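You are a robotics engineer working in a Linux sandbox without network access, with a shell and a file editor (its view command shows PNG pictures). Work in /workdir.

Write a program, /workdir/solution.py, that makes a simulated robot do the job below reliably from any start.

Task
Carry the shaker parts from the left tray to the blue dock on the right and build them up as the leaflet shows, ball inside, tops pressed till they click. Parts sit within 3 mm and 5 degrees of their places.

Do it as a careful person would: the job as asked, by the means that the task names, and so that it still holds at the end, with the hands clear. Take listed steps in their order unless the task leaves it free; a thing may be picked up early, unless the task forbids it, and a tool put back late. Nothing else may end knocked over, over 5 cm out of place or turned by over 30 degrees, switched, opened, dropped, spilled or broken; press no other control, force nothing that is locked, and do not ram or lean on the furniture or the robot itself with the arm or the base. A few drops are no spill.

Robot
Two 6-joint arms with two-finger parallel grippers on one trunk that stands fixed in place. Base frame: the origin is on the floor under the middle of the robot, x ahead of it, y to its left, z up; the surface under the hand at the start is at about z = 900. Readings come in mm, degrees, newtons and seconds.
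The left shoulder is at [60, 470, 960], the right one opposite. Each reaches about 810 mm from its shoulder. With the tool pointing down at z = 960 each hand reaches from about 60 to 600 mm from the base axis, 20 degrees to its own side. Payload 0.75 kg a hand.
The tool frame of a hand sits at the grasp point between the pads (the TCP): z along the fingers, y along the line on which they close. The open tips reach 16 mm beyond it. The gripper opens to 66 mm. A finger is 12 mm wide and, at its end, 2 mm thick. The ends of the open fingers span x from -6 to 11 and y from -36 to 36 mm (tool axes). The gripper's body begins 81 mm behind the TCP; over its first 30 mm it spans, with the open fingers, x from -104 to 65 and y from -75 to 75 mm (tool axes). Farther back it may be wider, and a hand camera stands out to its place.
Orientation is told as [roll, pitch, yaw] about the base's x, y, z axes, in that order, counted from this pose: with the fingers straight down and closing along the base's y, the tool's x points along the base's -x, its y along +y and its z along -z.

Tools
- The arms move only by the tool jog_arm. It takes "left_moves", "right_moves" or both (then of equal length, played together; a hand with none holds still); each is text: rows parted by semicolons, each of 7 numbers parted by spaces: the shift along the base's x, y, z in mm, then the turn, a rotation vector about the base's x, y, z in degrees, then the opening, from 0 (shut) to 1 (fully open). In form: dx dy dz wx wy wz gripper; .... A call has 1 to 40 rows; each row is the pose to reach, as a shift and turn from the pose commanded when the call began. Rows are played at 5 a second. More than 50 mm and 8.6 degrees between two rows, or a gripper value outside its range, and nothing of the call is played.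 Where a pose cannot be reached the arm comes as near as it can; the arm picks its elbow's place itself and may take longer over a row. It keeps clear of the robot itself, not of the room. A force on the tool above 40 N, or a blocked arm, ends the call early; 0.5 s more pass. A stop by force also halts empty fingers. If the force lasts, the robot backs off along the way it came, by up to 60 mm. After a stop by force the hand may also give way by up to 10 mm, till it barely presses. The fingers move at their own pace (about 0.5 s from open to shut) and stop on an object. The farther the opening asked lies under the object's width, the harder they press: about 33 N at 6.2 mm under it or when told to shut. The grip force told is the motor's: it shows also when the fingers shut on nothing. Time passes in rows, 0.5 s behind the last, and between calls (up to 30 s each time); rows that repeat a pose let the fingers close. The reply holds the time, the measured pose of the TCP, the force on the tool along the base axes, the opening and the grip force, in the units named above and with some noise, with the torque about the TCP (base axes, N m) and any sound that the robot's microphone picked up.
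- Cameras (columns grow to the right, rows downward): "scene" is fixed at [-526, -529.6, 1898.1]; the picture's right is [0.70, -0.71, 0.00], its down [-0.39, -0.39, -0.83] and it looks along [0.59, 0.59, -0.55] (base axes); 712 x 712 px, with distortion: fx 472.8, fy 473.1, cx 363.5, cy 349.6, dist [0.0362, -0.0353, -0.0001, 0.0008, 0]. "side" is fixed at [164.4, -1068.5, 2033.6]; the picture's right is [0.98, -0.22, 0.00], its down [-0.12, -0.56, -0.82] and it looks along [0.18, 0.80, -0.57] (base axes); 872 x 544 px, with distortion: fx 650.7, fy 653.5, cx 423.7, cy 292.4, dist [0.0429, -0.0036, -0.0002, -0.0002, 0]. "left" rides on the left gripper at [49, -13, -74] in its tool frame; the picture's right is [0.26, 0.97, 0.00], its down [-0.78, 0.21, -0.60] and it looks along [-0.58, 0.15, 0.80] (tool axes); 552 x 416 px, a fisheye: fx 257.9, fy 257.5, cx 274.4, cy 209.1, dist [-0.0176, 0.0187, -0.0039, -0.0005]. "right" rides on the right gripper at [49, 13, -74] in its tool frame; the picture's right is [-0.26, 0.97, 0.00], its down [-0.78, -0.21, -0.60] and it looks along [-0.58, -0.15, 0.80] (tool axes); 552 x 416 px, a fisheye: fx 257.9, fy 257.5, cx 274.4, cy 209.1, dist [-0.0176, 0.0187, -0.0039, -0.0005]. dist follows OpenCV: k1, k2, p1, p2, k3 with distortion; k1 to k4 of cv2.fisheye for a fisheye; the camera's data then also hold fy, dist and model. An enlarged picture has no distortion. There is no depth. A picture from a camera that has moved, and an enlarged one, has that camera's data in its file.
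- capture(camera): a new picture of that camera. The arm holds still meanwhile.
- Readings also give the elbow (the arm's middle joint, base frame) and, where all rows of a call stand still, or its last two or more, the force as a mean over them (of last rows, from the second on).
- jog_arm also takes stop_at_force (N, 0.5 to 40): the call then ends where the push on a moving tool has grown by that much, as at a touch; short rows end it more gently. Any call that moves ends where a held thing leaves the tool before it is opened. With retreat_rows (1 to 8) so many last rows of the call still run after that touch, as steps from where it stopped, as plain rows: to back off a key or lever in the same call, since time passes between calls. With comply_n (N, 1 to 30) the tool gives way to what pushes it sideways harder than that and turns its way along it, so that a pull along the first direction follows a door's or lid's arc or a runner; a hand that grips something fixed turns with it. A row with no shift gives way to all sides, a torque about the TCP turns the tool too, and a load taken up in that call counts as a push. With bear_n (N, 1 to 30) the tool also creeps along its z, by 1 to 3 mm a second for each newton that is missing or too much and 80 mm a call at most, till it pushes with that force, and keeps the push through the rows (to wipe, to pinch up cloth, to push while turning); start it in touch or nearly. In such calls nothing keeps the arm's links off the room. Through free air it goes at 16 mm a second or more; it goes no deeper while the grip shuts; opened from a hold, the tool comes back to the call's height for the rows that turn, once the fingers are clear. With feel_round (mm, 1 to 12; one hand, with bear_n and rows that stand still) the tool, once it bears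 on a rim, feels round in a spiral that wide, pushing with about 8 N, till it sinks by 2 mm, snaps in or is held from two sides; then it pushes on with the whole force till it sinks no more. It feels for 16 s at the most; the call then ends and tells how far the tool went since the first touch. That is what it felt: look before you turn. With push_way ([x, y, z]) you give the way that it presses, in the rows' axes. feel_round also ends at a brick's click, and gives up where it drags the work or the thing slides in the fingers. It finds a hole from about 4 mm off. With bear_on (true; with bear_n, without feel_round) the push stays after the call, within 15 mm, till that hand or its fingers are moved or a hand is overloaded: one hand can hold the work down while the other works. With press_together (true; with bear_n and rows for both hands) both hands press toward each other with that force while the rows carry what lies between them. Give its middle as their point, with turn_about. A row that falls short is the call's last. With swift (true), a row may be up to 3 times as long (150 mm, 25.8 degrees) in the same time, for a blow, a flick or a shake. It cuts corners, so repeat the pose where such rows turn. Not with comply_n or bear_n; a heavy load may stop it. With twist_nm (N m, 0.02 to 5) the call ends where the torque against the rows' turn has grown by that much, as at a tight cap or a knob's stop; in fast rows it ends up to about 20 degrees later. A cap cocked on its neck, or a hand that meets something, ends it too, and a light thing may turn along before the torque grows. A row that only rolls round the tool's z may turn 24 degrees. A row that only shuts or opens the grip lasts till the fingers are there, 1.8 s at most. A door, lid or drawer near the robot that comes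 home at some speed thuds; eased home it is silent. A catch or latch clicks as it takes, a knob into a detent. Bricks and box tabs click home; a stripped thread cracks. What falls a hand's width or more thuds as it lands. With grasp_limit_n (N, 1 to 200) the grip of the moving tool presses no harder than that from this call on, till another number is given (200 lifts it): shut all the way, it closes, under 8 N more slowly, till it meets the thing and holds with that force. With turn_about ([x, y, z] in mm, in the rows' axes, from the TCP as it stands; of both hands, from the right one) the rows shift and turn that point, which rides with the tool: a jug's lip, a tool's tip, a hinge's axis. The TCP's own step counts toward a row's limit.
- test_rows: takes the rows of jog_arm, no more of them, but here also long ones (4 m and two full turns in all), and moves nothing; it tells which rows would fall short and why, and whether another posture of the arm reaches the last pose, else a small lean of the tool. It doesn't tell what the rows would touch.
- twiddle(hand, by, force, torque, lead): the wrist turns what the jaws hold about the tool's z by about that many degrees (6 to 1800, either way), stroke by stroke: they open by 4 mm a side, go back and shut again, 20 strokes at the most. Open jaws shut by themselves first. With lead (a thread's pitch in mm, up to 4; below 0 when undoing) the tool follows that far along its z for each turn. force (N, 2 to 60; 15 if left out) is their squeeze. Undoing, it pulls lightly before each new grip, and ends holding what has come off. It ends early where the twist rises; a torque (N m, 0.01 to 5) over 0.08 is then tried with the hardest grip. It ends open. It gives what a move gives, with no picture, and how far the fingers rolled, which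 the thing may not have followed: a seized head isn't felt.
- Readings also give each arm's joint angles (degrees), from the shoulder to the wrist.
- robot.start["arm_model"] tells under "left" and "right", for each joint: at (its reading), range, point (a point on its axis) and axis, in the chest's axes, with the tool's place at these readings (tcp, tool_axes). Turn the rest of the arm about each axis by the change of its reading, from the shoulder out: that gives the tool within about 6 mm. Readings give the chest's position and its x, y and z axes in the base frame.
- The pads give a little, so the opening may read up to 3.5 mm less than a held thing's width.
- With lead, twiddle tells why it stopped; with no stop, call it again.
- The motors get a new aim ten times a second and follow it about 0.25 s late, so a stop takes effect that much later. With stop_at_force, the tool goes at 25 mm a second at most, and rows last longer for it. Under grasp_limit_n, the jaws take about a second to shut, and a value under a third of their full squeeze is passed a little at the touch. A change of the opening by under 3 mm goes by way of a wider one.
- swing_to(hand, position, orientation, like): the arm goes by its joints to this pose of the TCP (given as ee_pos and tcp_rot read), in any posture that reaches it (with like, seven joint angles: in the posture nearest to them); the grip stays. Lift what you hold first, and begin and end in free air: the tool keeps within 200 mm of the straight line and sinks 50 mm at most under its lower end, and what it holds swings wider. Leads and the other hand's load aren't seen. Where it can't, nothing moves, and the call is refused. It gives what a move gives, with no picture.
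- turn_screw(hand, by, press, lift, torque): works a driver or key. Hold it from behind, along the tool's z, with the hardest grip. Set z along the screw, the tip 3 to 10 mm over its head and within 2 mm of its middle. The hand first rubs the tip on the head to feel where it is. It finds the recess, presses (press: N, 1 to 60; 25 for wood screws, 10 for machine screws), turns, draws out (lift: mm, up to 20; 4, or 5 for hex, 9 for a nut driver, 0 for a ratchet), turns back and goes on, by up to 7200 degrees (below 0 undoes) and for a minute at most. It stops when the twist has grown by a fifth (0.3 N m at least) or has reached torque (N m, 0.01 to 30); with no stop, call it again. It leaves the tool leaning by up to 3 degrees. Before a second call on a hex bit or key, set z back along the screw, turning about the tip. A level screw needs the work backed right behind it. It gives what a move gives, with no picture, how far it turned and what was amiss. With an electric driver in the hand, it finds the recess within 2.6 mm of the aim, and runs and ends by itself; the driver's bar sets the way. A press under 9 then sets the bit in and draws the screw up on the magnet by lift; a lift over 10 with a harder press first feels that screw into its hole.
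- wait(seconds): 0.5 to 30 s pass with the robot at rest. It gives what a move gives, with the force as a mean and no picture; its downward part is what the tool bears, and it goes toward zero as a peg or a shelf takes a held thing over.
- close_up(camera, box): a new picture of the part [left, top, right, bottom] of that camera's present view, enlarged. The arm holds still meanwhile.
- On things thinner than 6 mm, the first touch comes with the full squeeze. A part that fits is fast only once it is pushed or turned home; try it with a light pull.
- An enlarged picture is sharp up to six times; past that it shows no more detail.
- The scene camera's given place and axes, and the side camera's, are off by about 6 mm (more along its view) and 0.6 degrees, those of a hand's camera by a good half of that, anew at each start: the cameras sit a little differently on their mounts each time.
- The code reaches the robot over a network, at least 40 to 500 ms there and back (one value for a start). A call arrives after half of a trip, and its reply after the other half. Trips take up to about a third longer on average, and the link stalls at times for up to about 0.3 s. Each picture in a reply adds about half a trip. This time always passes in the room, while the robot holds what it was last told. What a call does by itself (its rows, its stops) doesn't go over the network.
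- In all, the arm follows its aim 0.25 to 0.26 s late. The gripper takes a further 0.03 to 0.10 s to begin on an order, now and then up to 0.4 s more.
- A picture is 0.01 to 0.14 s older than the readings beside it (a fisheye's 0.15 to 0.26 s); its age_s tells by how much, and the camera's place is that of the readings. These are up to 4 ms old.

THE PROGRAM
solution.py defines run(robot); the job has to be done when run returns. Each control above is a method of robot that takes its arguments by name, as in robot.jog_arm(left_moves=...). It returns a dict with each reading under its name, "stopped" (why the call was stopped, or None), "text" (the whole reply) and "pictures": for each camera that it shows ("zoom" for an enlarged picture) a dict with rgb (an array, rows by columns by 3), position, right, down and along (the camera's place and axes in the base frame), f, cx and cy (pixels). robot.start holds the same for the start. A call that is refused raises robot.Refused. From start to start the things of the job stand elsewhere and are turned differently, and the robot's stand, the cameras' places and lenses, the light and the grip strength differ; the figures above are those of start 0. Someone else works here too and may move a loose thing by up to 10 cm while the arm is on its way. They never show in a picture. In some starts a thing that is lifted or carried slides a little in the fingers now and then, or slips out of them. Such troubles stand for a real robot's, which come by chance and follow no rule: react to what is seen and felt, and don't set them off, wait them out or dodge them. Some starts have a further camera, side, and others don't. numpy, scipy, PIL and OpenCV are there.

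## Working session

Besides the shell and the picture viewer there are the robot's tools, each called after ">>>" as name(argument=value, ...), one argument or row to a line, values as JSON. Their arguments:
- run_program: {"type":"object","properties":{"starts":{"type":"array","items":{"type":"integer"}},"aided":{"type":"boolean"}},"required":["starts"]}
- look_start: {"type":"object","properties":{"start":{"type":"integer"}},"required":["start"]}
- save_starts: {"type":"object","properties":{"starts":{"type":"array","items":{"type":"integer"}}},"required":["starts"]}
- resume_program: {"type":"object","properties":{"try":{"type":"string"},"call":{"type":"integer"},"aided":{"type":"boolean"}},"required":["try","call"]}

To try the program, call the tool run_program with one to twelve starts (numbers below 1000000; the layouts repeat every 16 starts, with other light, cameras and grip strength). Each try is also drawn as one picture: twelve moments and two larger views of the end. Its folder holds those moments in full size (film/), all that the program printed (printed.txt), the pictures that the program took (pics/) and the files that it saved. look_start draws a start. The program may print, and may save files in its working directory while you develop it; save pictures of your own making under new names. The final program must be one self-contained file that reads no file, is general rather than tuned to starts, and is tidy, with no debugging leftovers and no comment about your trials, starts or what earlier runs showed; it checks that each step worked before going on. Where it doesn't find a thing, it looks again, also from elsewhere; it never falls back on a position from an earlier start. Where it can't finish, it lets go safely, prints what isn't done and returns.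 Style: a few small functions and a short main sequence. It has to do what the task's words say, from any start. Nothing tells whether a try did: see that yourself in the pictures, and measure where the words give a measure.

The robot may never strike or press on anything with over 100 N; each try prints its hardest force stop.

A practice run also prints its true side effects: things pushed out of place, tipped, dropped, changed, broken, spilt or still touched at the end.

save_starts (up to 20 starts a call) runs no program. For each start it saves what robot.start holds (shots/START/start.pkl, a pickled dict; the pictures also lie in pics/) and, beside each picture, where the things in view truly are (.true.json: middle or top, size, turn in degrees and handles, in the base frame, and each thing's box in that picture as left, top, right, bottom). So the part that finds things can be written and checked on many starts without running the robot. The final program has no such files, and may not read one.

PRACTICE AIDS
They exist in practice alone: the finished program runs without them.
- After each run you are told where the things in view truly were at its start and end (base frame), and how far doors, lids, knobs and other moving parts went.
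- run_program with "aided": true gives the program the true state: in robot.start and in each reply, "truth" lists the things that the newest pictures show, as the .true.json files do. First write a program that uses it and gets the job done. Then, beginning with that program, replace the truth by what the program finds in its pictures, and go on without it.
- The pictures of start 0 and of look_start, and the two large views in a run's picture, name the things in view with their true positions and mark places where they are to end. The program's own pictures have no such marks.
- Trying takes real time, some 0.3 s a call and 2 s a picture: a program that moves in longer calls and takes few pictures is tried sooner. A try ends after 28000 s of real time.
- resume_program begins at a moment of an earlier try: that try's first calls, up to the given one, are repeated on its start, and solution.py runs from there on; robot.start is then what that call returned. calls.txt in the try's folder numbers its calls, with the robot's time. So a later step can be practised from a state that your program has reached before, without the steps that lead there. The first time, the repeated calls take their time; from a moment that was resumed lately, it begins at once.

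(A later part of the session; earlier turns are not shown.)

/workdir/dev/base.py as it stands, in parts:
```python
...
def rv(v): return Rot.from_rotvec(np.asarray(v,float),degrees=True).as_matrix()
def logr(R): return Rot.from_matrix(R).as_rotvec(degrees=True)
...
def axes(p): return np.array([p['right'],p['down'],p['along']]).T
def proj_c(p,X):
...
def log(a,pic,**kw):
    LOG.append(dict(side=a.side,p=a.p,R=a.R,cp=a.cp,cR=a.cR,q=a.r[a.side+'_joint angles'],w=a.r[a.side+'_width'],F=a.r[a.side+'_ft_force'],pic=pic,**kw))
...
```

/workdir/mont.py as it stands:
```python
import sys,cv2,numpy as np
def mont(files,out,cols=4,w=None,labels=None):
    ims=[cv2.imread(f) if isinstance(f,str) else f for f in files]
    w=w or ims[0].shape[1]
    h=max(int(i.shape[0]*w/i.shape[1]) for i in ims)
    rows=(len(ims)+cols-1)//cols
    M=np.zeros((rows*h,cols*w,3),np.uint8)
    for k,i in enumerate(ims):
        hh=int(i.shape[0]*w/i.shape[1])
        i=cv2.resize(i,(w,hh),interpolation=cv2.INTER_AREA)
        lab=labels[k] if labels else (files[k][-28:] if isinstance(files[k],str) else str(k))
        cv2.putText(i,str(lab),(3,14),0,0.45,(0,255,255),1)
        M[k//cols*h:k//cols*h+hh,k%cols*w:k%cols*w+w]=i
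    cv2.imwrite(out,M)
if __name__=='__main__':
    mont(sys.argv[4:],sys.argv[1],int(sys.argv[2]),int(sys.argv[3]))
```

```bash
cd /workdir; ls runs; ls runs/004*; python mont.py v/a.png 6 300 $(ls runs/004*/pics/*zoom.png | head -18)
```

```text
002_start0
003_start0
004_start0
004_start1
004_start2
runs/004_start0:
calls.txt
film
film.png
log.pkl
pics
printed.txt
solution.py

runs/004_start1:
calls.txt
film
film.png
log.pkl
pics
printed.txt
solution.py

runs/004_start2:
calls.txt
film
film.png
log.pkl
pics
printed.txt
solution.py
```

View /workdir/v/a.png

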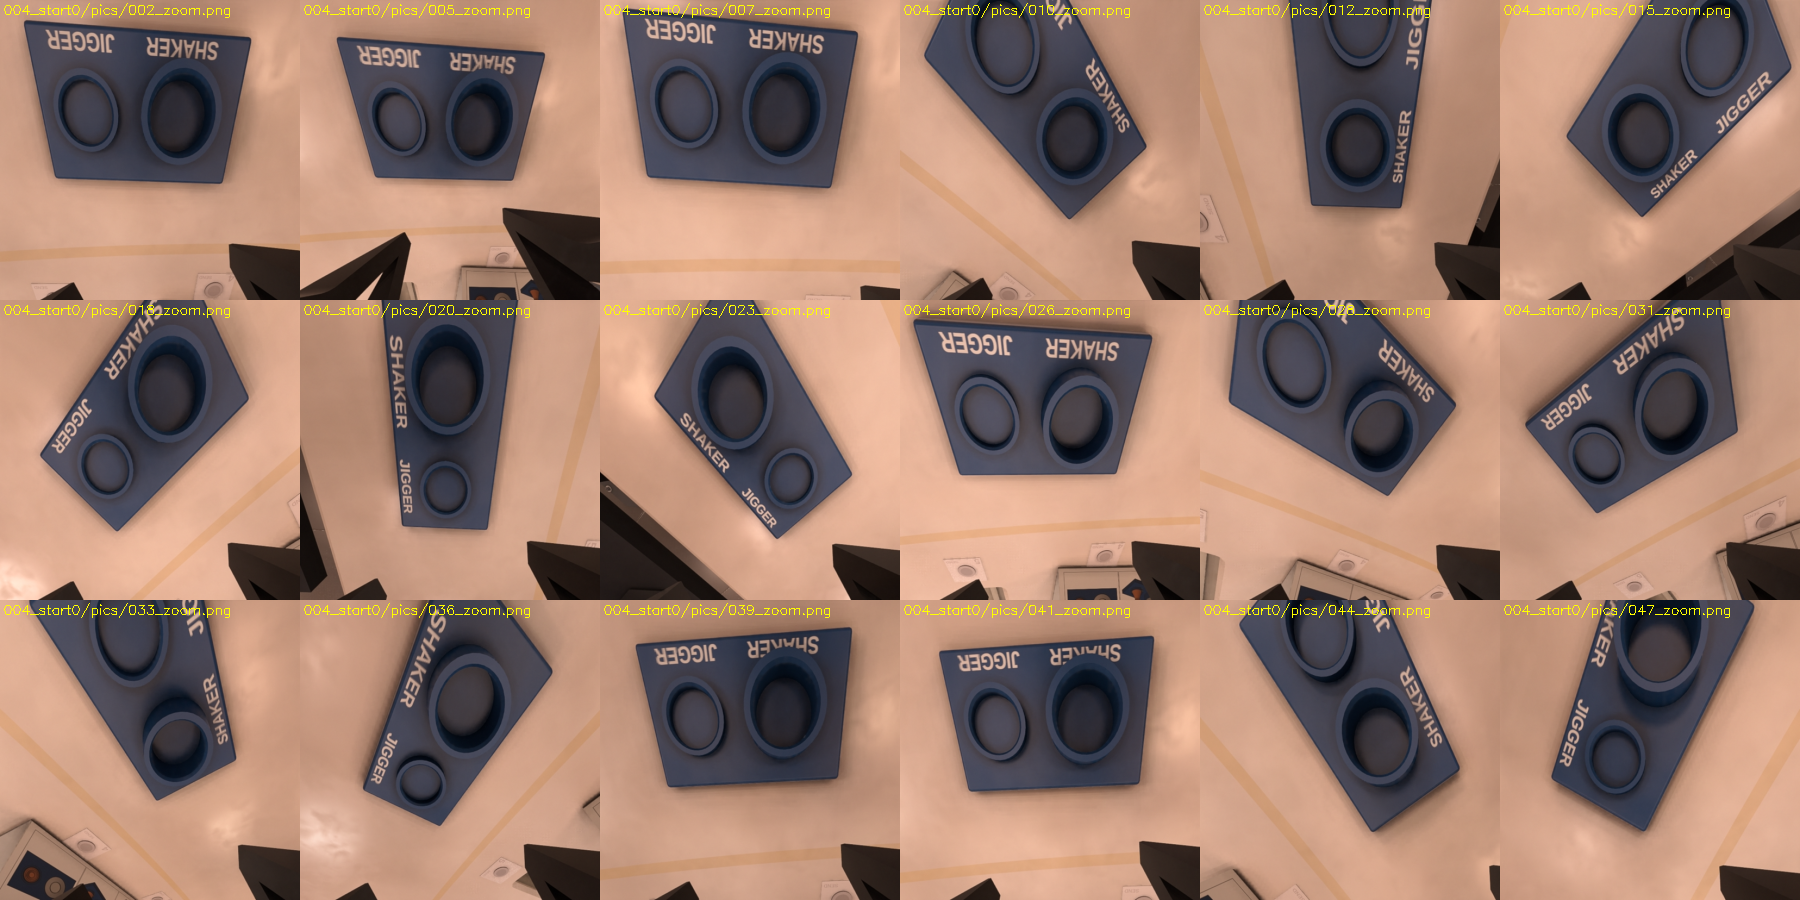

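```bash
cd /workdir; ls runs/004_start1/pics/*png | tail -10; python mont.py v/a.png 3 600 runs/004_start0/pics/036_zoom.png runs/004_start1/pics/047_zoom.png $(ls runs/004_start1/pics/*png | tail -10 | sed -n '1p;2p;6p;10p')
```

```text
runs/004_start1/pics/088_right.png
runs/004_start1/pics/089_zoom.png
runs/004_start1/pics/092_right.png
runs/004_start1/pics/093_zoom.png
runs/004_start1/pics/095_right.png
runs/004_start1/pics/096_zoom.png
runs/004_start1/pics/098_right.png
runs/004_start1/pics/099_zoom.png
runs/004_start1/pics/102_right.png
runs/004_start1/pics/103_zoom.png
```

View /workdir/v/a.png

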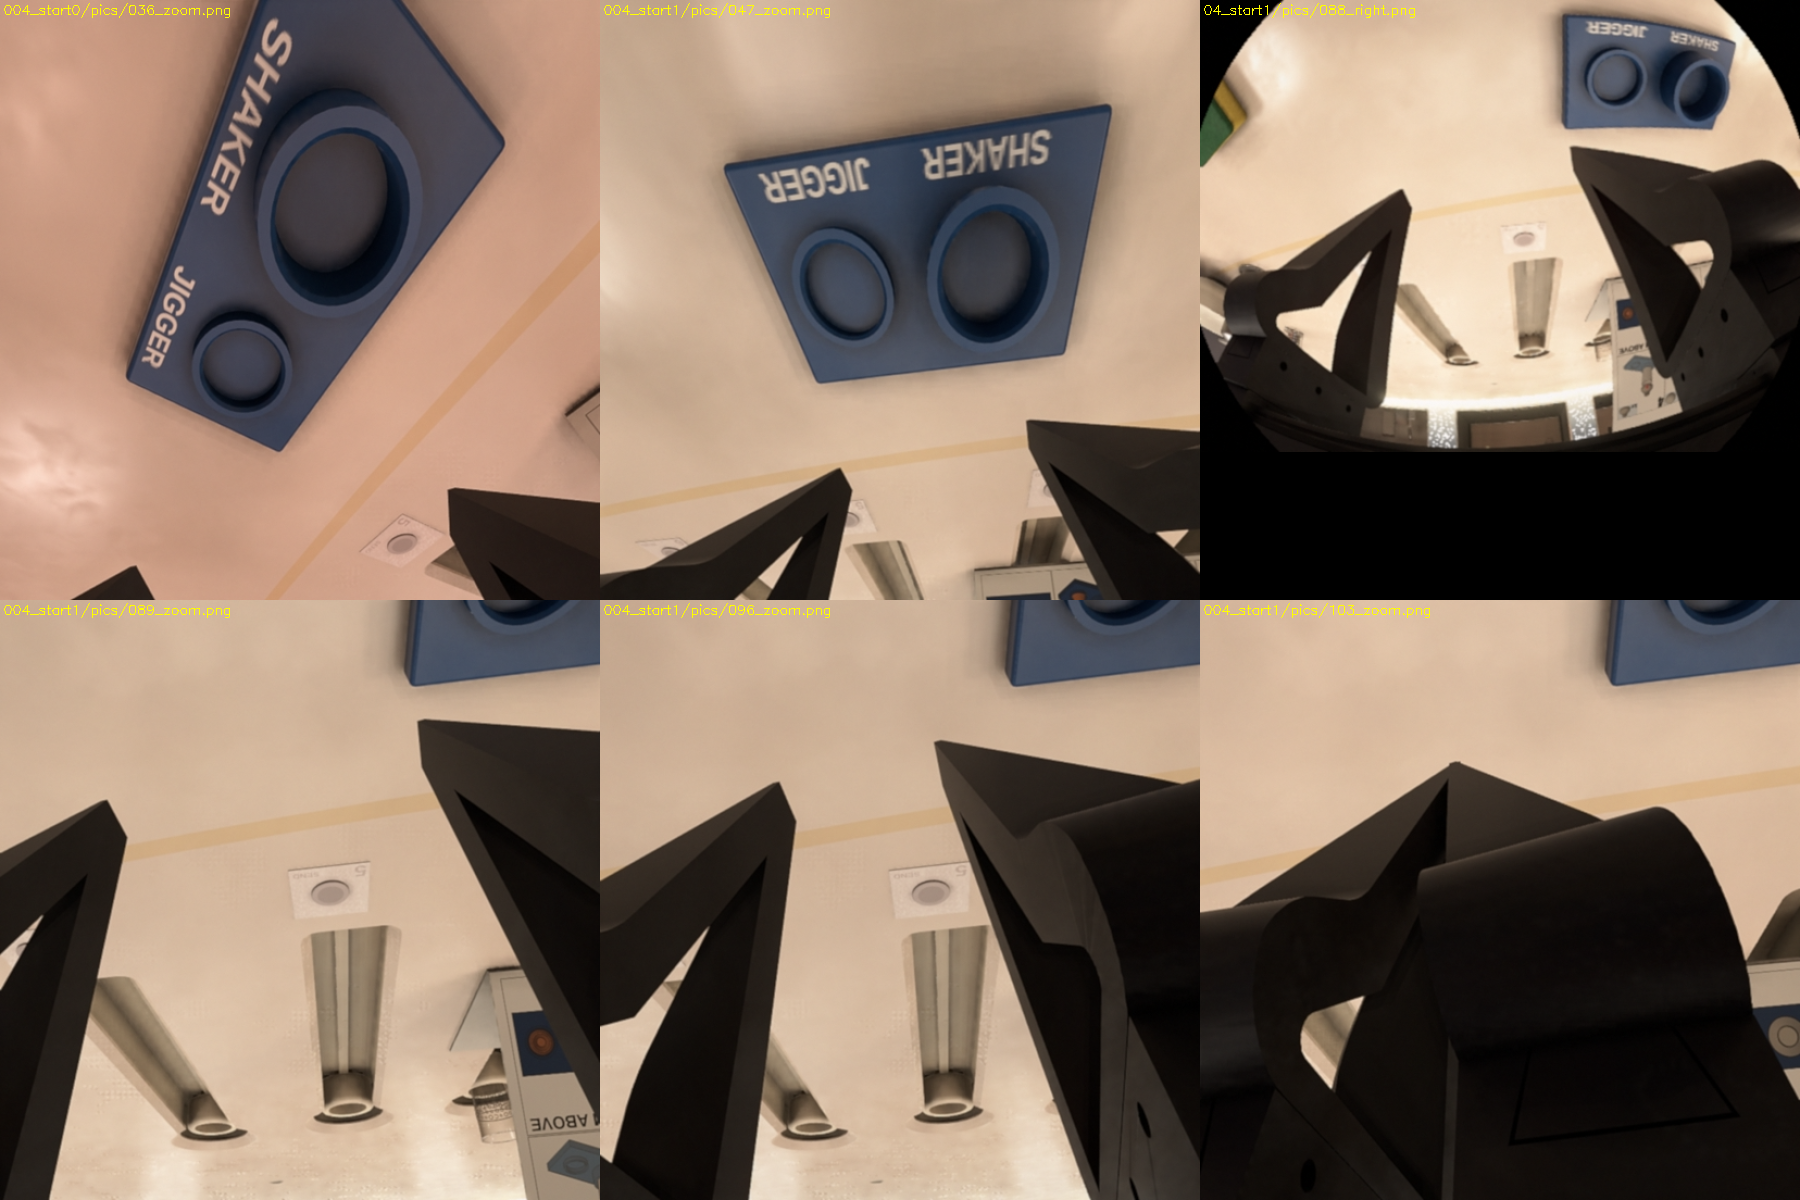

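```bash
cd /workdir; cat > dev/fitlib.py <<'E'
import sys; sys.path[:0]=['/workdir/dev','/workdir']
from base import *
from mont import mont
def prep(p):
    if 'img' not in p: p['img']=np.sqrt(cv2.GaussianBlur(p['rgb'].astype(np.float32),(0,0),0.8)+4)
    return p
def search(p,u,n,reach,step=.5,pol=None):
    s=np.arange(-reach-step,reach+step*1.5,step); t=np.c_[-n[:,1],n[:,0]]
    prof=0
    for k in (-2,0,2):
        xy=(u[:,None]+n[:,None]*s[None,:,None]+k*t[:,None]).astype(np.float32)
        prof=prof+cv2.remap(p['img'],xy[...,0],xy[...,1],cv2.INTER_LINEAR,borderMode=cv2.BORDER_REPLICATE)/3
    d=(prof[:,2:]-prof[:,:-2])/(2*step); g=np.linalg.norm(d,axis=2); s=s[1:-1]
    if pol is not None: g=np.where(d.sum(2)*pol[:,None]<0,0,g)
    sc=g*np.exp(-.5*(s/(reach*.8))**2)
    pk=np.zeros_like(g,bool); pk[:,1:-1]=(g[:,1:-1]>=g[:,2:])&(g[:,1:-1]>g[:,:-2])
    k=np.clip((sc*pk).argmax(1),1,len(s)-2); i=np.arange(len(u))
    a,b,c=g[i,k-1],g[i,k],g[i,k+1]
    off=s[k]+step*np.clip(.5*(a-c)/(a-2*b+c-1e-9),-1,1)
    H,W=p['img'].shape[:2]
    ok=pk[i,k]&(u[:,0]>3)&(u[:,0]<W-4)&(u[:,1]>3)&(u[:,1]<H-4)
    return off,np.clip(b/.15,0,1)**2*ok
def circ(c,r,z,n=48):
    a=np.arange(n)*2*np.pi/n
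    return np.c_[c[0]+r*np.cos(a),c[1]+r*np.sin(a),np.full(n,z)],np.c_[-np.sin(a),np.cos(a),0*a]
def linearise(p,model,pose,geo,reach,free=(),sel=None):
    """pose=(R,t): camera in object frame"""
    R,t=pose; P,T,vis,pol,ids=model(geo,t)
    if sel is not None: vis=vis&sel(ids)
    u=proj_c(p,(P-t)@R); d=proj_c(p,(P+.2*T-t)@R)-u; d/=np.linalg.norm(d,axis=1,keepdims=True)+1e-12
    n=np.c_[d[:,1],-d[:,0]]
    off,w=search(p,u,n,reach,step=max(.5,reach/30),pol=pol); w=w*vis
    J=[]
    for k in range(6):
        e=np.zeros(6); e[k]=.01
        t2=t+e[:3]
        J.append(((proj_c(p,(model(geo,t2)[0]-t2)@(rv(e[3:])@R))-u)*n).sum(1)/.01)
    for k in free:
        g=dict(geo); g[k]+=.01
        J.append(((proj_c(p,(model(g,t)[0]-t)@R)-u)*n).sum(1)/.01)
    return np.array(J).T,off,w,u,n,ids
def solve(J,off,w,reach):
    x=np.zeros(J.shape[1])
    for c in np.geomspace(reach,max(.5,reach/8),6):
        r=off-J@x; ww=w/(1+(r/c)**2)**2
        x=np.linalg.solve(J.T@(J*ww[:,None])+1e-2*np.eye(J.shape[1]),J.T@(ww*off))
    return x,ww
def upd(pose,x): return rv(x[3:6])@pose[0],pose[1]+x[:3]
def fitpose(p,model,pose,geo,reaches,sel=None):
    for reach in reaches:
        J,off,w,*_=linearise(p,model,pose,geo,reach,sel=sel); x,_=solve(J,off,w,reach); pose=upd(pose,x)
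    return pose
def joint(pics,model,poses,geo,free,reach):
    G=len(free); L=[linearise(p,model,po,geo,reach,free)[:3] for p,po in zip(pics,poses)]
    xs=[np.zeros(6+G) for _ in L]
    for c in np.geomspace(reach,max(.5,reach/6),5):
        S=1e-2*np.eye(G); b=np.zeros(G); keep=[]; rs=[]
        for (J,off,w),x in zip(L,xs):
            r=off-J@x; ww=w/(1+(r/c)**2)**2; A=J.T@(J*ww[:,None]); g=J.T@(ww*off); Ai=np.linalg.inv(A[:6,:6]+1e-2*np.eye(6))
            S+=A[6:,6:]-A[6:,:6]@Ai@A[:6,6:]; b+=g[6:]-A[6:,:6]@Ai@g[:6]; keep.append((Ai,A,g)); rs.append(np.median(abs(r[w>.5])))
        dg=np.linalg.solve(S,b)
        xs=[np.r_[Ai@(g[:6]-A[:6,6:]@dg),dg] for Ai,A,g in keep]
    geo=dict(geo)
    for k,d in zip(free,dg): geo[k]+=d
    return [upd(p,x) for p,x in zip(poses,xs)],geo,np.median(rs)
def draw(p,model,pose,geo,scale=1):
    im=cv2.resize(p['rgb'][...,::-1].copy(),None,fx=scale,fy=scale); R,t=pose; P,T,vis,pol,ids=model(geo,t)
    for u in proj_c(p,(P[vis]-t)@R): cv2.circle(im,tuple(np.round(((u+.5)*scale-.5)*16).astype(int).clip(-30000,30000).tolist()),12,(0,255,0),-1,cv2.LINE_AA,4)
    return im
def dock(g,eye):
    out=[]
    s=np.linspace(-.9,.9,30)
    for ax,half,other in((0,g['a'],g['b']),(1,g['b'],g['a'])):
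        for sg in(-1,1):
            P=np.zeros((30,3)); P[:,1-ax]=s*other
            top=eye[ax]*sg<half; e=g['e']
            cz=g['h']-e if top else e
            v=np.array([half-e-eye[ax]*sg,cz-eye[2]]); v/=np.linalg.norm(v); nn=np.array([-v[1],v[0]])
            P[:,ax]=sg*(half-e+e*nn[0]); P[:,2]=cz+e*nn[1]
            T=np.zeros((30,3)); T[:,1-ax]=sg*(1 if ax==0 else -1)
            out.append((P,T,np.ones(30,bool),-np.ones(30),np.zeros(30)))
    for k,(c,ri,ro,z) in enumerate((((g['sx'],g['sy']),g['sri'],g['sro'],g['sz']),((g['jx'],g['jy']),g['jri'],g['jro'],g['jz']))):
        P,T=circ(c,ri,z); out.append((P,T,np.ones(48,bool),-np.ones(48),np.full(48,1)))
        P,T=circ(c,ro,z); out.append((P,T,np.ones(48,bool),np.ones(48),np.full(48,1)))
        P,T=circ(c,g['srf' if k==0 else 'jrf'],g['sf' if k==0 else 'jf'])
        Q=P+(eye-P)*((z-P[0,2])/(eye[2]-P[0,2]))
        out.append((P,T,np.hypot(*(Q[:,:2]-c).T)<ri-1.5,np.ones(48),np.full(48,2)))
    return [np.concatenate(x) for x in zip(*out)]
E
cat > dev/an1.py <<'E'
from fitlib import *
geo=dict(a=50,b=85,h=16,e=2,sx=5,sy=35,sri=26,sro=33,sz=40,jx=5,jy=-45,jri=21,jro=25,jz=22,srf=26,jrf=21,sf=16,jf=16)
pics=[];poses=[];recs=[]
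for s in range(3):
    d=pickle.load(open(f'runs/004_start{s}/log.pkl','rb'))
    D=np.array([t for t in d['start']['truth'] if t['name']=='shaker dock'][0]['centre'])-[0,0,20]
    for l in d['log']:
        if l['tag'][0] in('g','gz'): continue
        p=prep(l['pic']); R=axes(p); t=p['position']-D
        rgb=p['rgb'].astype(int); m=(rgb[...,2]>rgb[...,0]+5).astype(np.uint8)
        n,lab,st,cen=cv2.connectedComponentsWithStats(m); m=(lab==1+st[1:,4].argmax()).astype(np.uint8)
        hull=cv2.convexHull(cv2.findNonZero(m)); M=np.ones(m.shape+(3,),np.float32)*10; cv2.fillConvexPoly(M,hull,(0,0,0))
        q=dict(p,img=cv2.GaussianBlur(M,(0,0),1.5))
        pose=(R,t)
        for reach in (90,60):
            J,off,w,*_=linearise(q,dock,pose,geo,reach,sel=lambda i:i==0); x,_=solve(J[:,3:],off,w,reach); pose=upd(pose,np.r_[0,0,0,x])
        pose=fitpose(q,dock,pose,geo,[20,10,5],sel=lambda i:i==0)
        pics.append(p);poses.append(pose);recs.append(dict(l,s=s,D=D))
mont([draw(p,dock,po,geo) for p,po in list(zip(pics,poses))[:18:3]],'v/a.png',3,552)
free=[k for k in geo if k not in('a','b','e')]
for reach in(20,14,10,6,4,3,2,2):
    poses,geo,r=joint(pics,dock,poses,geo,free,reach); print(r,{k:round(float(v),2) for k,v in geo.items()})
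mont([draw(p,dock,po,geo) for p,po in list(zip(pics,poses))[1:19:3]],'v/b.png',3,552)
np.set_printoptions(precision=2,suppress=True,linewidth=200)
out=[]
for l,(R,t) in zip(recs,poses):
    p=l['pic']; Rr=axes(p); E=R@Rr.T
    tcp=t+l['D']+E@(l['p']-p['position'])
    print(l['s'],str(l['tag']).ljust(24),'Ew',logr(E),'Etool',l['R'].T@logr(E),'dtcp',tcp-l['p'],np.array(l['q']))
    out.append(dict({k:v for k,v in l.items() if k!='pic'},camR=Rr,camp=p['position'],trueR=R,truep=t+l['D']))
pickle.dump(out,open('dev/cal1.pkl','wb'))
E
time python dev/an1.py
```

```text
0.45130774097762394 {'a': 50.0, 'b': 85.0, 'h': 7.2, 'e': 2.0, 'sx': 0.03, 'sy': 32.27, 'sri': 26.79, 'sro': 31.9, 'sz': 31.07, 'jx': 0.36, 'jy': -45.25, 'jri': 21.97, 'jro': 25.67, 'jz': 14.71, 'srf': 23.54, 'jrf': 19.98, 'sf': 6.84, 'jf': 7.77}
0.1493801708664203 {'a': 50.0, 'b': 85.0, 'h': 3.96, 'e': 2.0, 'sx': -0.07, 'sy': 32.15, 'sri': 27.18, 'sro': 32.14, 'sz': 28.44, 'jx': -0.04, 'jy': -45.2, 'jri': 22.36, 'jro': 26.1, 'jz': 13.3, 'srf': 23.85, 'jrf': 20.52, 'sf': 4.51, 'jf': 4.92}
0.1158865351072067 {'a': 50.0, 'b': 85.0, 'h': 3.64, 'e': 2.0, 'sx': -0.06, 'sy': 32.14, 'sri': 27.17, 'sro': 32.13, 'sz': 28.14, 'jx': -0.05, 'jy': -45.19, 'jri': 22.36, 'jro': 26.09, 'jz': 13.06, 'srf': 23.83, 'jrf': 20.61, 'sf': 4.33, 'jf': 4.39}
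0.10952338126645761 {'a': 50.0, 'b': 85.0, 'h': 3.58, 'e': 2.0, 'sx': -0.06, 'sy': 32.15, 'sri': 27.17, 'sro': 32.13, 'sz': 28.07, 'jx': -0.06, 'jy': -45.19, 'jri': 22.36, 'jro': 26.09, 'jz': 13.01, 'srf': 23.81, 'jrf': 20.63, 'sf': 4.34, 'jf': 4.28}
0.10863743395589542 {'a': 50.0, 'b': 85.0, 'h': 3.52, 'e': 2.0, 'sx': -0.06, 'sy': 32.15, 'sri': 27.17, 'sro': 32.12, 'sz': 28.0, 'jx': -0.06, 'jy': -45.18, 'jri': 22.36, 'jro': 26.09, 'jz': 12.96, 'srf': 23.8, 'jrf': 20.63, 'sf': 4.32, 'jf': 4.25}
0.10686780816033495 {'a': 50.0, 'b': 85.0, 'h': 3.48, 'e': 2.0, 'sx': -0.06, 'sy': 32.15, 'sri': 27.17, 'sro': 32.12, 'sz': 27.95, 'jx': -0.06, 'jy': -45.18, 'jri': 22.36, 'jro': 26.08, 'jz': 12.92, 'srf': 23.8, 'jrf': 20.63, 'sf': 4.28, 'jf': 4.2}
0.10439344380277443 {'a': 50.0, 'b': 85.0, 'h': 3.47, 'e': 2.0, 'sx': -0.06, 'sy': 32.15, 'sri': 27.17, 'sro': 32.12, 'sz': 27.95, 'jx': -0.06, 'jy': -45.18, 'jri': 22.36, 'jro': 26.08, 'jz': 12.91, 'srf': 23.8, 'jrf': 20.62, 'sf': 4.29, 'jf': 4.21}
0.10312192232996073 {'a': 50.0, 'b': 85.0, 'h': 3.47, 'e': 2.0, 'sx': -0.06, 'sy': 32.15, 'sri': 27.17, 'sro': 32.12, 'sz': 27.94, 'jx': -0.06, 'jy': -45.18, 'jri': 22.36, 'jro': 26.08, 'jz': 12.91, 'srf': 23.8, 'jrf': 20.62, 'sf': 4.28, 'jf': 4.21}
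0 (0, 0, 260)              Ew [ 2.93 -1.66  1.81] Etool [-2.39 -2.36 -1.82] dtcp [  0.66   2.62 -16.62] [ 13.4  16.9   0.   59.    0.1 104.5  -1.7]
0 (0, 0, 200)              Ew [ 3.05 -1.58  1.25] Etool [-2.49 -2.32 -1.33] dtcp [  0.64   3.11 -16.55] [13.6 16.3  0.  73.2  0.1 92.2 -1.7]
0 (0, 0, 330)              Ew [ 2.67 -1.75  2.48] Etool [-2.1  -2.4  -2.49] dtcp [ -0.13   1.07 -16.95] [ 13.8  28.4   0.   26.    0.1 125.6  -1.7]
0 (45, 0, 260)             Ew [ 3.32 -1.44  1.72] Etool [-0.37 -3.55 -1.8 ] dtcp [ -1.15   4.56 -15.83] [ 19.9  16.9   0.   60.9   0.3 103.9 -40.1]
0 (90, 0, 260)             Ew [ 3.41 -1.18  1.61] Etool [ 2.02 -2.92 -1.74] dtcp [ -2.78   6.   -15.57] [ 24.    9.4   0.   71.1   0.7 101.7 -81. ]
0 (135, 0, 260)            Ew [ 3.53 -1.01  1.55] Etool [ 3.52 -0.83 -1.67] dtcp [ -4.23   5.62 -15.73] [  24.1   -0.4    0.    82.8    0.5   99.6 -126.3]
0 (-45, 0, 260)            Ew [ 2.65 -1.84  1.73] Etool [-3.2  -0.34 -1.74] dtcp [  0.6    1.15 -16.58] [  8.6  11.6   0.   66.8  -0.4 102.2  37.6]
0 (-90, 0, 260)            Ew [ 2.67 -2.    1.64] Etool [-2.66  1.98 -1.68] dtcp [ -0.57   0.42 -16.15] [ 6.5  3.4  0.  78.7 -0.6 99.4 80.5]
0 (-135, 0, 260)           Ew [ 2.86 -1.78  1.59] Etool [-0.21  3.34 -1.64] dtcp [ -2.39   1.9  -16.16] [  9.7  -4.4   0.   87.4  -0.6  98.9 128.8]
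0 (0, 20, 260)             Ew [ 2.21 -2.21  1.33] Etool [-1.88 -2.72 -0.76] dtcp [  0.87   3.64 -11.9 ] [ 13.4 -10.1   0.   93.9   0.7  77.4  -2.2]
0 (30, 20, 260)            Ew [ 2.31 -2.78  0.94] Etool [ 0.   -3.59 -1.03] dtcp [  1.27   4.07 -11.05] [  6.8  -7.4   0.   90.5  12.7  81.5 -38.7]
0 (-30, 20, 260)           Ew [ 2.31 -1.39  1.79] Etool [-3.03 -0.79 -0.82] dtcp [ -0.01   3.2  -14.6 ] [ 20.5  -9.8   0.   93.3 -11.6  81.   35.1]
0 (60, 25, 260)            Ew [ 2.25 -3.32  0.4 ] Etool [ 2.21 -3.02 -1.52] dtcp [  0.81   4.22 -10.24] [ -1.5  -2.5   0.   86.7  24.7  90.2 -75.4]
0 (-60, 25, 260)           Ew [ 2.39 -0.15  2.09] Etool [-2.54  1.53 -1.14] dtcp [ -2.03   2.46 -17.63] [ 31.6  -7.1   0.   91.8 -24.4  89.7  74.5]
0 (0, -15, 260)            Ew [ 3.46 -2.13  2.1 ] Etool [-2.59 -2.77 -2.55] dtcp [  0.     0.79 -16.35] [ 14.7  38.5   0.   27.4  -1.2 125.5   4.2]
0 (0, -25, 230)            Ew [ 3.35 -1.43  2.02] Etool [-2.56 -2.08 -2.54] dtcp [ -1.91   0.43 -19.58] [ 14.7  38.9   0.   27.8  -1.1 125.4   3.8]
0 (60, -25, 260)           Ew [ 3.59 -0.16  2.23] Etool [-0.5  -3.45 -2.39] dtcp [ -2.55   4.14 -18.7 ] [ 34.   28.5   0.   44.   -9.7 118.2 -40. ]
0 (-60, -25, 260)          Ew [ 2.66 -2.62  1.52] Etool [-3.27  0.23 -2.34] dtcp [ -0.34  -1.42 -17.52] [ -4.4  24.    0.   51.4   7.8 116.2  48.1]
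0 ('back', (20, 0, 0))     Ew [ 2.48 -2.05  1.63] Etool [-2.35 -2.44 -1.23] dtcp [  0.59   3.39 -13.62] [14.   3.9  0.  74.6 -0.2 90.5  3.9]
0 ('back', (-20, 0, 0))    Ew [ 2.45 -2.    1.64] Etool [-2.36 -2.38 -1.2 ] dtcp [  0.83   3.56 -13.7 ] [14.2  2.2  0.  75.9 -0.3 89.8  4.2]
0 ('back', (0, 20, 0))     Ew [ 2.47 -2.02  1.65] Etool [-2.38 -2.4  -1.22] dtcp [  0.8    3.2  -13.62] [14.2  3.3  0.  75.  -0.4 90.2  4.2]
0 ('back', (0, -20, 0))    Ew [ 2.48 -1.94  1.64] Etool [-2.39 -2.33 -1.21] dtcp [  1.17   3.09 -13.94] [14.   3.   0.  75.6 -0.1 90.1  3.8]
0 ('back', (0, 0, 20))     Ew [ 2.46 -2.06  1.64] Etool [-2.36 -2.44 -1.22] dtcp [  0.6    3.38 -13.7 ] [14.1  3.3  0.  74.9 -0.2 90.2  4. ]
0 ('back', (0, 0, -20))    Ew [ 2.49 -1.89  1.65] Etool [-2.4  -2.28 -1.23] dtcp [  1.13   3.09 -14.12] [14.2  3.2  0.  75.5 -0.2 90.2  4.1]
0 ('backr', (5, 0, 0))     Ew [ 2.47 -1.99  1.63] Etool [-2.37 -2.37 -1.2 ] dtcp [  0.7    3.16 -13.64] [14.1  3.   0.  75.5 -0.2 90.   4.1]
0 ('backr', (-5, 0, 0))    Ew [ 2.45 -2.06  1.67] Etool [-2.35 -2.45 -1.22] dtcp [  0.33   3.34 -13.79] [14.5  3.3  0.  74.5 -0.7 90.3  4.4]
0 ('backr', (0, 5, 0))     Ew [ 2.48 -2.06  1.63] Etool [-2.37 -2.44 -1.22] dtcp [  0.7    3.34 -13.69] [14.1  4.2  0.  74.1 -0.2 90.7  4.2]
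0 ('backr', (0, -5, 0))    Ew [ 2.42 -2.    1.67] Etool [-2.36 -2.37 -1.22] dtcp [  0.61   3.3  -13.82] [14.2  2.2  0.  75.6 -0.3 89.9  4.4]
0 ('backr', (0, 0, 5))     Ew [ 2.42 -2.05  1.66] Etool [-2.33 -2.43 -1.22] dtcp [  0.65   3.33 -13.85] [14.   2.5  0.  75.2 -0.4 90.3  3.9]
0 ('backr', (0, 0, -5))    Ew [ 2.43 -2.    1.68] Etool [-2.36 -2.38 -1.21] dtcp [  0.63   3.16 -13.81] [14.5  2.5  0.  75.1 -0.8 90.3  4.5]
1 (0, 0, 260)              Ew [-2.06  1.5  -2.19] Etool [1.42 2.1  2.19] dtcp [-2.63  3.5  -9.37] [ 18.5  40.4   0.   19.3   0.  120.5  -1.3]
1 (0, 0, 200)              Ew [-2.37  1.26 -1.34] Etool [1.75 1.99 1.41] dtcp [ 0.5   2.99 -7.07] [ 18.5  31.6   0.   50.4   0.  100.2  -1.4]
1 (0, 0, 330)              Ew [-2.67  3.25 -2.2 ] Etool [1.42 3.97 2.19] dtcp [ -5.5    2.6  -15.79] [ 18.5  41.9   0.   15.9   0.  121.8  -1.4]
1 (45, 0, 260)             Ew [-2.47  0.97 -1.21] Etool [0.14 2.61 1.3 ] dtcp [-2.2   0.97 -6.36] [ 24.   28.9   0.   56.5   0.4  96.8 -40.8]
1 (90, 0, 260)             Ew [-2.82  0.59 -0.97] Etool [-1.49  2.41  1.1 ] dtcp [-2.66 -2.75 -6.03] [ 27.5  20.3   0.   69.5   0.8  92.6 -82.3]
1 (135, 0, 260)            Ew [-3.03  0.24 -0.88] Etool [-2.81  1.03  1.01] dtcp [-1.04 -5.82 -6.46] [  27.4   10.3    0.    83.4    0.6   88.9 -127.6]
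1 (-45, 0, 260)            Ew [-2.28  1.18 -1.17] Etool [2.56 0.14 1.17] dtcp [ 3.44  2.74 -6.75] [14.  22.5  0.  63.7 -0.2 94.  38.2]
1 (-90, 0, 260)            Ew [-2.43  0.86 -0.88] Etool [ 1.65 -1.94  0.96] dtcp [ 5.16 -0.71 -6.35] [12.2 14.9  0.  77.3 -0.5 90.3 81.9]
1 (-135, 0, 260)           Ew [-2.7   0.65 -0.81] Etool [-0.51 -2.69  0.92] dtcp [ 4.32 -4.57 -6.26] [ 15.    6.5   0.   88.2  -0.4  88.  129.9]
1 (0, 20, 260)             Ew [-1.9   1.02 -0.62] Etool [1.55 1.61 0.13] dtcp [-1.15  2.83 -8.2 ] [18.3  1.3  0.  95.1  0.5 65.2 -2. ]
1 (30, 20, 260)            Ew [-1.95  1.64 -0.29] Etool [0.1  2.54 0.29] dtcp [-4.1   1.42 -9.17] [ 12.7   3.3   0.   91.2  13.1  69.9 -40.3]
1 (-30, 20, 260)           Ew [-1.91  0.2  -1.  ] Etool [ 2.14 -0.12  0.3 ] dtcp [ 1.64  2.35 -6.65] [ 24.5   1.2   0.   94.6 -12.5  68.7  37.2]
1 (60, 25, 260)            Ew [-2.03  2.1   0.23] Etool [-1.63  2.37  0.56] dtcp [-5.32 -0.7  -9.61] [  5.7   8.5   0.   86.   24.8  80.1 -77.3]
1 (-60, 25, 260)           Ew [-2.07 -0.88 -1.31] Etool [ 1.5  -1.99  0.76] dtcp [ 4.28  2.06 -4.27] [ 33.7   3.5   0.   92.4 -25.   77.9  77.1]
1 (0, -15, 260)            Ew [-3.2   3.11 -2.1 ] Etool [2.28 3.74 2.26] dtcp [ -5.54   2.35 -16.06] [ 19.9  51.8   0.   15.5  -1.9 121.5   8.8]
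1 (0, -25, 230)            Ew [-2.14  0.63 -2.06] Etool [1.66 1.13 2.28] dtcp [-3.13  3.58 -7.04] [ 19.9  53.1   0.   14.1  -1.9 122.1   8.7]
1 (60, -25, 260)           Ew [-2.65  0.07 -1.69] Etool [0.52 2.56 1.75] dtcp [-2.33  1.42 -5.4 ] [ 36.6  35.9   0.   44.   -7.4 108.1 -35.5]
1 (-60, -25, 260)          Ew [-2.03  1.53 -1.2 ] Etool [ 2.24 -0.44  1.65] dtcp [ 4.43  0.85 -7.63] [  3.5  31.2   0.   51.1   5.  107.6  54.4]
1 ('back', (20, 0, 0))     Ew [-1.94  0.95 -0.99] Etool [1.94 1.25 0.56] dtcp [-0.2   2.57 -7.76] [19.6 10.5  0.  78.9 -1.5 76.8  9.9]
1 ('back', (-20, 0, 0))    Ew [-1.89  0.9  -1.03] Etool [1.92 1.2  0.55] dtcp [-0.12  2.38 -7.45] [20.   8.4  0.  79.7 -1.8 76.4 10.3]
1 ('back', (0, 20, 0))     Ew [-1.92  0.92 -1.  ] Etool [1.93 1.22 0.55] dtcp [-0.17  2.52 -7.49] [20.1  9.9  0.  78.7 -1.8 77.  10.4]
1 ('back', (0, -20, 0))    Ew [-1.91  0.93 -1.01] Etool [1.93 1.23 0.55] dtcp [-0.43  2.5  -7.55] [19.7  9.3  0.  79.4 -1.5 76.6 10. ]
1 ('back', (0, 0, 20))     Ew [-1.9   0.94 -1.02] Etool [1.92 1.23 0.57] dtcp [-0.15  2.3  -7.44] [19.7  9.3  0.  78.7 -1.6 77.1 10. ]
1 ('back', (0, 0, -20))    Ew [-1.89  0.95 -0.99] Etool [1.9  1.24 0.55] dtcp [-0.03  2.3  -7.7 ] [19.7  9.3  0.  79.6 -1.6 76.5 10. ]
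1 ('backr', (5, 0, 0))     Ew [-1.92  0.94 -0.99] Etool [1.93 1.23 0.54] dtcp [-0.46  2.33 -7.75] [19.4  9.2  0.  79.4 -1.1 76.5  9.7]
1 ('backr', (-5, 0, 0))    Ew [-1.89  0.89 -1.  ] Etool [1.92 1.18 0.55] dtcp [-0.35  2.4  -7.69] [20.   9.8  0.  79.  -1.8 76.6 10.4]
1 ('backr', (0, 5, 0))     Ew [-1.94  0.9  -1.  ] Etool [1.95 1.21 0.57] dtcp [-0.35  2.58 -7.58] [19.7 10.5  0.  78.7 -1.6 77.  10. ]
1 ('backr', (0, -5, 0))    Ew [-1.9   0.94 -1.03] Etool [1.93 1.23 0.55] dtcp [-0.24  2.55 -7.58] [19.9  8.5  0.  79.5 -1.6 76.6 10.3]
1 ('backr', (0, 0, 5))     Ew [-1.91  0.93 -1.02] Etool [1.94 1.23 0.55] dtcp [-0.58  2.39 -7.5 ] [19.6  8.6  0.  79.3 -1.3 76.6  9.8]
1 ('backr', (0, 0, -5))    Ew [-1.89  0.95 -1.03] Etool [1.92 1.24 0.56] dtcp [-0.08  2.45 -7.63] [19.9  8.6  0.  79.2 -1.7 76.7 10.3]
2 (0, 0, 260)              Ew [ 1.36  4.77 -0.87] Etool [-3.71  3.29  0.88] dtcp [-3.27 -6.83 -9.52] [ 31.3  15.4   0.   60.8   0.  103.7  -1.2]
2 (0, 0, 200)              Ew [ 1.54  4.91 -1.7 ] Etool [-3.99  3.3   1.57] dtcp [-3.15 -6.16 -9.74] [31.3 15.1  0.  75.2  0.  91.6 -1.4]
2 (0, 0, 330)              Ew [0.73 4.48 0.32] Etool [-3.06  3.37 -0.1 ] dtcp [ -3.15 -10.31 -11.57] [ 31.3  27.2   0.   27.   -0.1 121.7  -1.6]
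2 (45, 0, 260)             Ew [ 0.88  4.92 -0.98] Etool [-5.01  0.19  0.88] dtcp [-3.33 -9.54 -8.65] [ 37.1  16.    0.   62.5   0.4 103.4 -40.3]
2 (90, 0, 260)             Ew [ 0.47  4.94 -1.13] Etool [-3.92 -3.08  1.04] dtcp [ -2.67 -11.1   -8.84] [ 41.6   8.2   0.   73.1   0.6 100.9 -80.7]
2 (135, 0, 260)            Ew [ 0.38  4.93 -1.28] Etool [-0.63 -4.94  1.16] dtcp [ -1.72 -10.58  -9.1 ] [  41.7   -1.3    0.    84.4    0.5   99.4 -126.1]
2 (-45, 0, 260)            Ew [ 1.72  4.66 -0.98] Etool [-0.72  4.92  0.95] dtcp [ -2.4   -4.17 -10.02] [ 26.   10.    0.   68.4  -0.4 101.6  37.6]
2 (-90, 0, 260)            Ew [ 1.86  4.51 -1.25] Etool [2.78 4.06 1.09] dtcp [ -1.4   -3.05 -10.  ] [23.3  2.9  0.  79.8 -0.5 99.4 80.3]
2 (-135, 0, 260)           Ew [ 1.55  4.55 -1.32] Etool [4.81 0.6  1.16] dtcp [-0.97 -4.44 -9.95] [ 26.6  -5.2   0.   88.6  -0.4  98.9 128.6]
2 (0, 20, 260)             Ew [ 1.83  4.71 -1.22] Etool [-3.48  2.98  2.46] dtcp [ -3.93  -5.11 -13.78] [ 30.7 -10.6   0.   94.9   0.6  77.1  -2.2]
2 (30, 20, 260)            Ew [ 2.17  4.62 -0.28] Etool [-4.7   0.18  2.01] dtcp [ -4.2   -4.26 -10.59] [ 23.9  -8.3   0.   91.3  12.6  81.5 -39.1]
2 (-30, 20, 260)           Ew [ 1.3   4.53 -2.07] Etool [-0.77  4.49  2.41] dtcp [ -3.44  -6.44 -15.9 ] [ 38.  -10.3   0.   94.3 -11.7  80.7  35.3]
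2 (60, 25, 260)            Ew [2.52 4.36 0.49] Etool [-4.05 -2.71  1.36] dtcp [-2.85 -4.29 -6.31] [ 15.7  -3.6   0.   88.   24.8  90.  -75.8]
2 (-60, 25, 260)           Ew [ 0.47  4.2  -2.9 ] Etool [2.58 3.98 1.95] dtcp [ -2.35  -9.3  -16.56] [ 49.1  -8.    0.   92.5 -24.7  89.5  74.9]
2 (0, -15, 260)            Ew [ 0.89  4.67 -0.35] Etool [-2.96  3.73 -0.2 ] dtcp [-2.7  -9.58 -9.1 ] [ 32.2  37.4   0.   29.9  -1.2 121.4   4. ]
2 (0, -25, 230)            Ew [ 0.91  4.62 -0.42] Etool [-2.97  3.67 -0.18] dtcp [-2.49 -9.67 -8.8 ] [ 32.1  38.9   0.   29.2  -1.  121.4   4. ]
2 (60, -25, 260)           Ew [-0.26  4.69 -1.49] Etool [-4.9   0.45  0.2 ] dtcp [ -1.84 -13.    -8.32] [ 51.9  28.9   0.   45.2 -10.5 118.  -39.9]
2 (-60, -25, 260)          Ew [ 2.35  4.24 -0.26] Etool [ 0.23  4.85 -0.01] dtcp [-0.99 -4.   -6.86] [ 12.8  24.1   0.   52.5   8.6 116.7  47.8]
2 ('back', (20, 0, 0))     Ew [ 1.55  4.77 -1.06] Etool [-3.37  3.51  1.63] dtcp [ -3.44  -6.41 -11.76] [31.7  5.2  0.  74.2 -0.3 91.6  4. ]
2 ('back', (-20, 0, 0))    Ew [ 1.49  4.74 -1.  ] Etool [-3.27  3.51  1.65] dtcp [ -3.6   -5.83 -12.02] [31.8  2.9  0.  75.3 -0.6 91.   4.2]
2 ('back', (0, 20, 0))     Ew [ 1.53  4.8  -1.1 ] Etool [-3.36  3.54  1.66] dtcp [ -3.5   -6.11 -11.91] [31.7  4.9  0.  74.7 -0.5 91.3  3.9]
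2 ('back', (0, -20, 0))    Ew [ 1.54  4.75 -1.01] Etool [-3.32  3.48  1.69] dtcp [ -3.84  -6.   -11.93] [31.4  3.   0.  75.5 -0.3 90.8  3.6]
2 ('back', (0, 0, 20))     Ew [ 1.52  4.8  -0.98] Etool [-3.35  3.53  1.62] dtcp [ -3.68  -6.06 -11.98] [31.7  3.9  0.  74.6 -0.3 91.4  3.9]
2 ('back', (0, 0, -20))    Ew [ 1.53  4.79 -1.05] Etool [-3.35  3.52  1.66] dtcp [ -3.45  -5.92 -11.85] [31.7  3.9  0.  75.5 -0.3 90.9  3.9]
2 ('backr', (5, 0, 0))     Ew [ 1.51  4.76 -1.01] Etool [-3.31  3.5   1.66] dtcp [ -3.81  -6.03 -11.88] [31.7  3.4  0.  75.4 -0.3 90.9  3.9]
2 ('backr', (-5, 0, 0))    Ew [ 1.53  4.81 -1.08] Etool [-3.36  3.56  1.65] dtcp [ -3.47  -6.09 -11.93] [31.9  4.7  0.  74.7 -0.7 91.3  4.1]
2 ('backr', (0, 5, 0))     Ew [ 1.55  4.81 -1.09] Etool [-3.39  3.53  1.66] dtcp [ -3.72  -6.3  -11.77] [31.8  5.1  0.  74.4 -0.6 91.5  4. ]
2 ('backr', (0, -5, 0))    Ew [ 1.48  4.77 -1.01] Etool [-3.27  3.53  1.66] dtcp [ -3.73  -6.13 -11.97] [32.   3.   0.  75.2 -0.9 90.9  4.2]
2 ('backr', (0, 0, 5))     Ew [ 1.5   4.77 -0.97] Etool [-3.31  3.51  1.64] dtcp [ -3.59  -6.08 -12.14] [31.7  3.2  0.  74.9 -0.5 91.1  3.7]
2 ('backr', (0, 0, -5))    Ew [ 1.48  4.77 -1.  ] Etool [-3.25  3.55  1.65] dtcp [ -3.61  -6.02 -12.24] [32.   3.2  0.  74.9 -0.8 91.1  4.5]
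real	0m10.083s
user	0m9.734s
sys	0m0.504s
```

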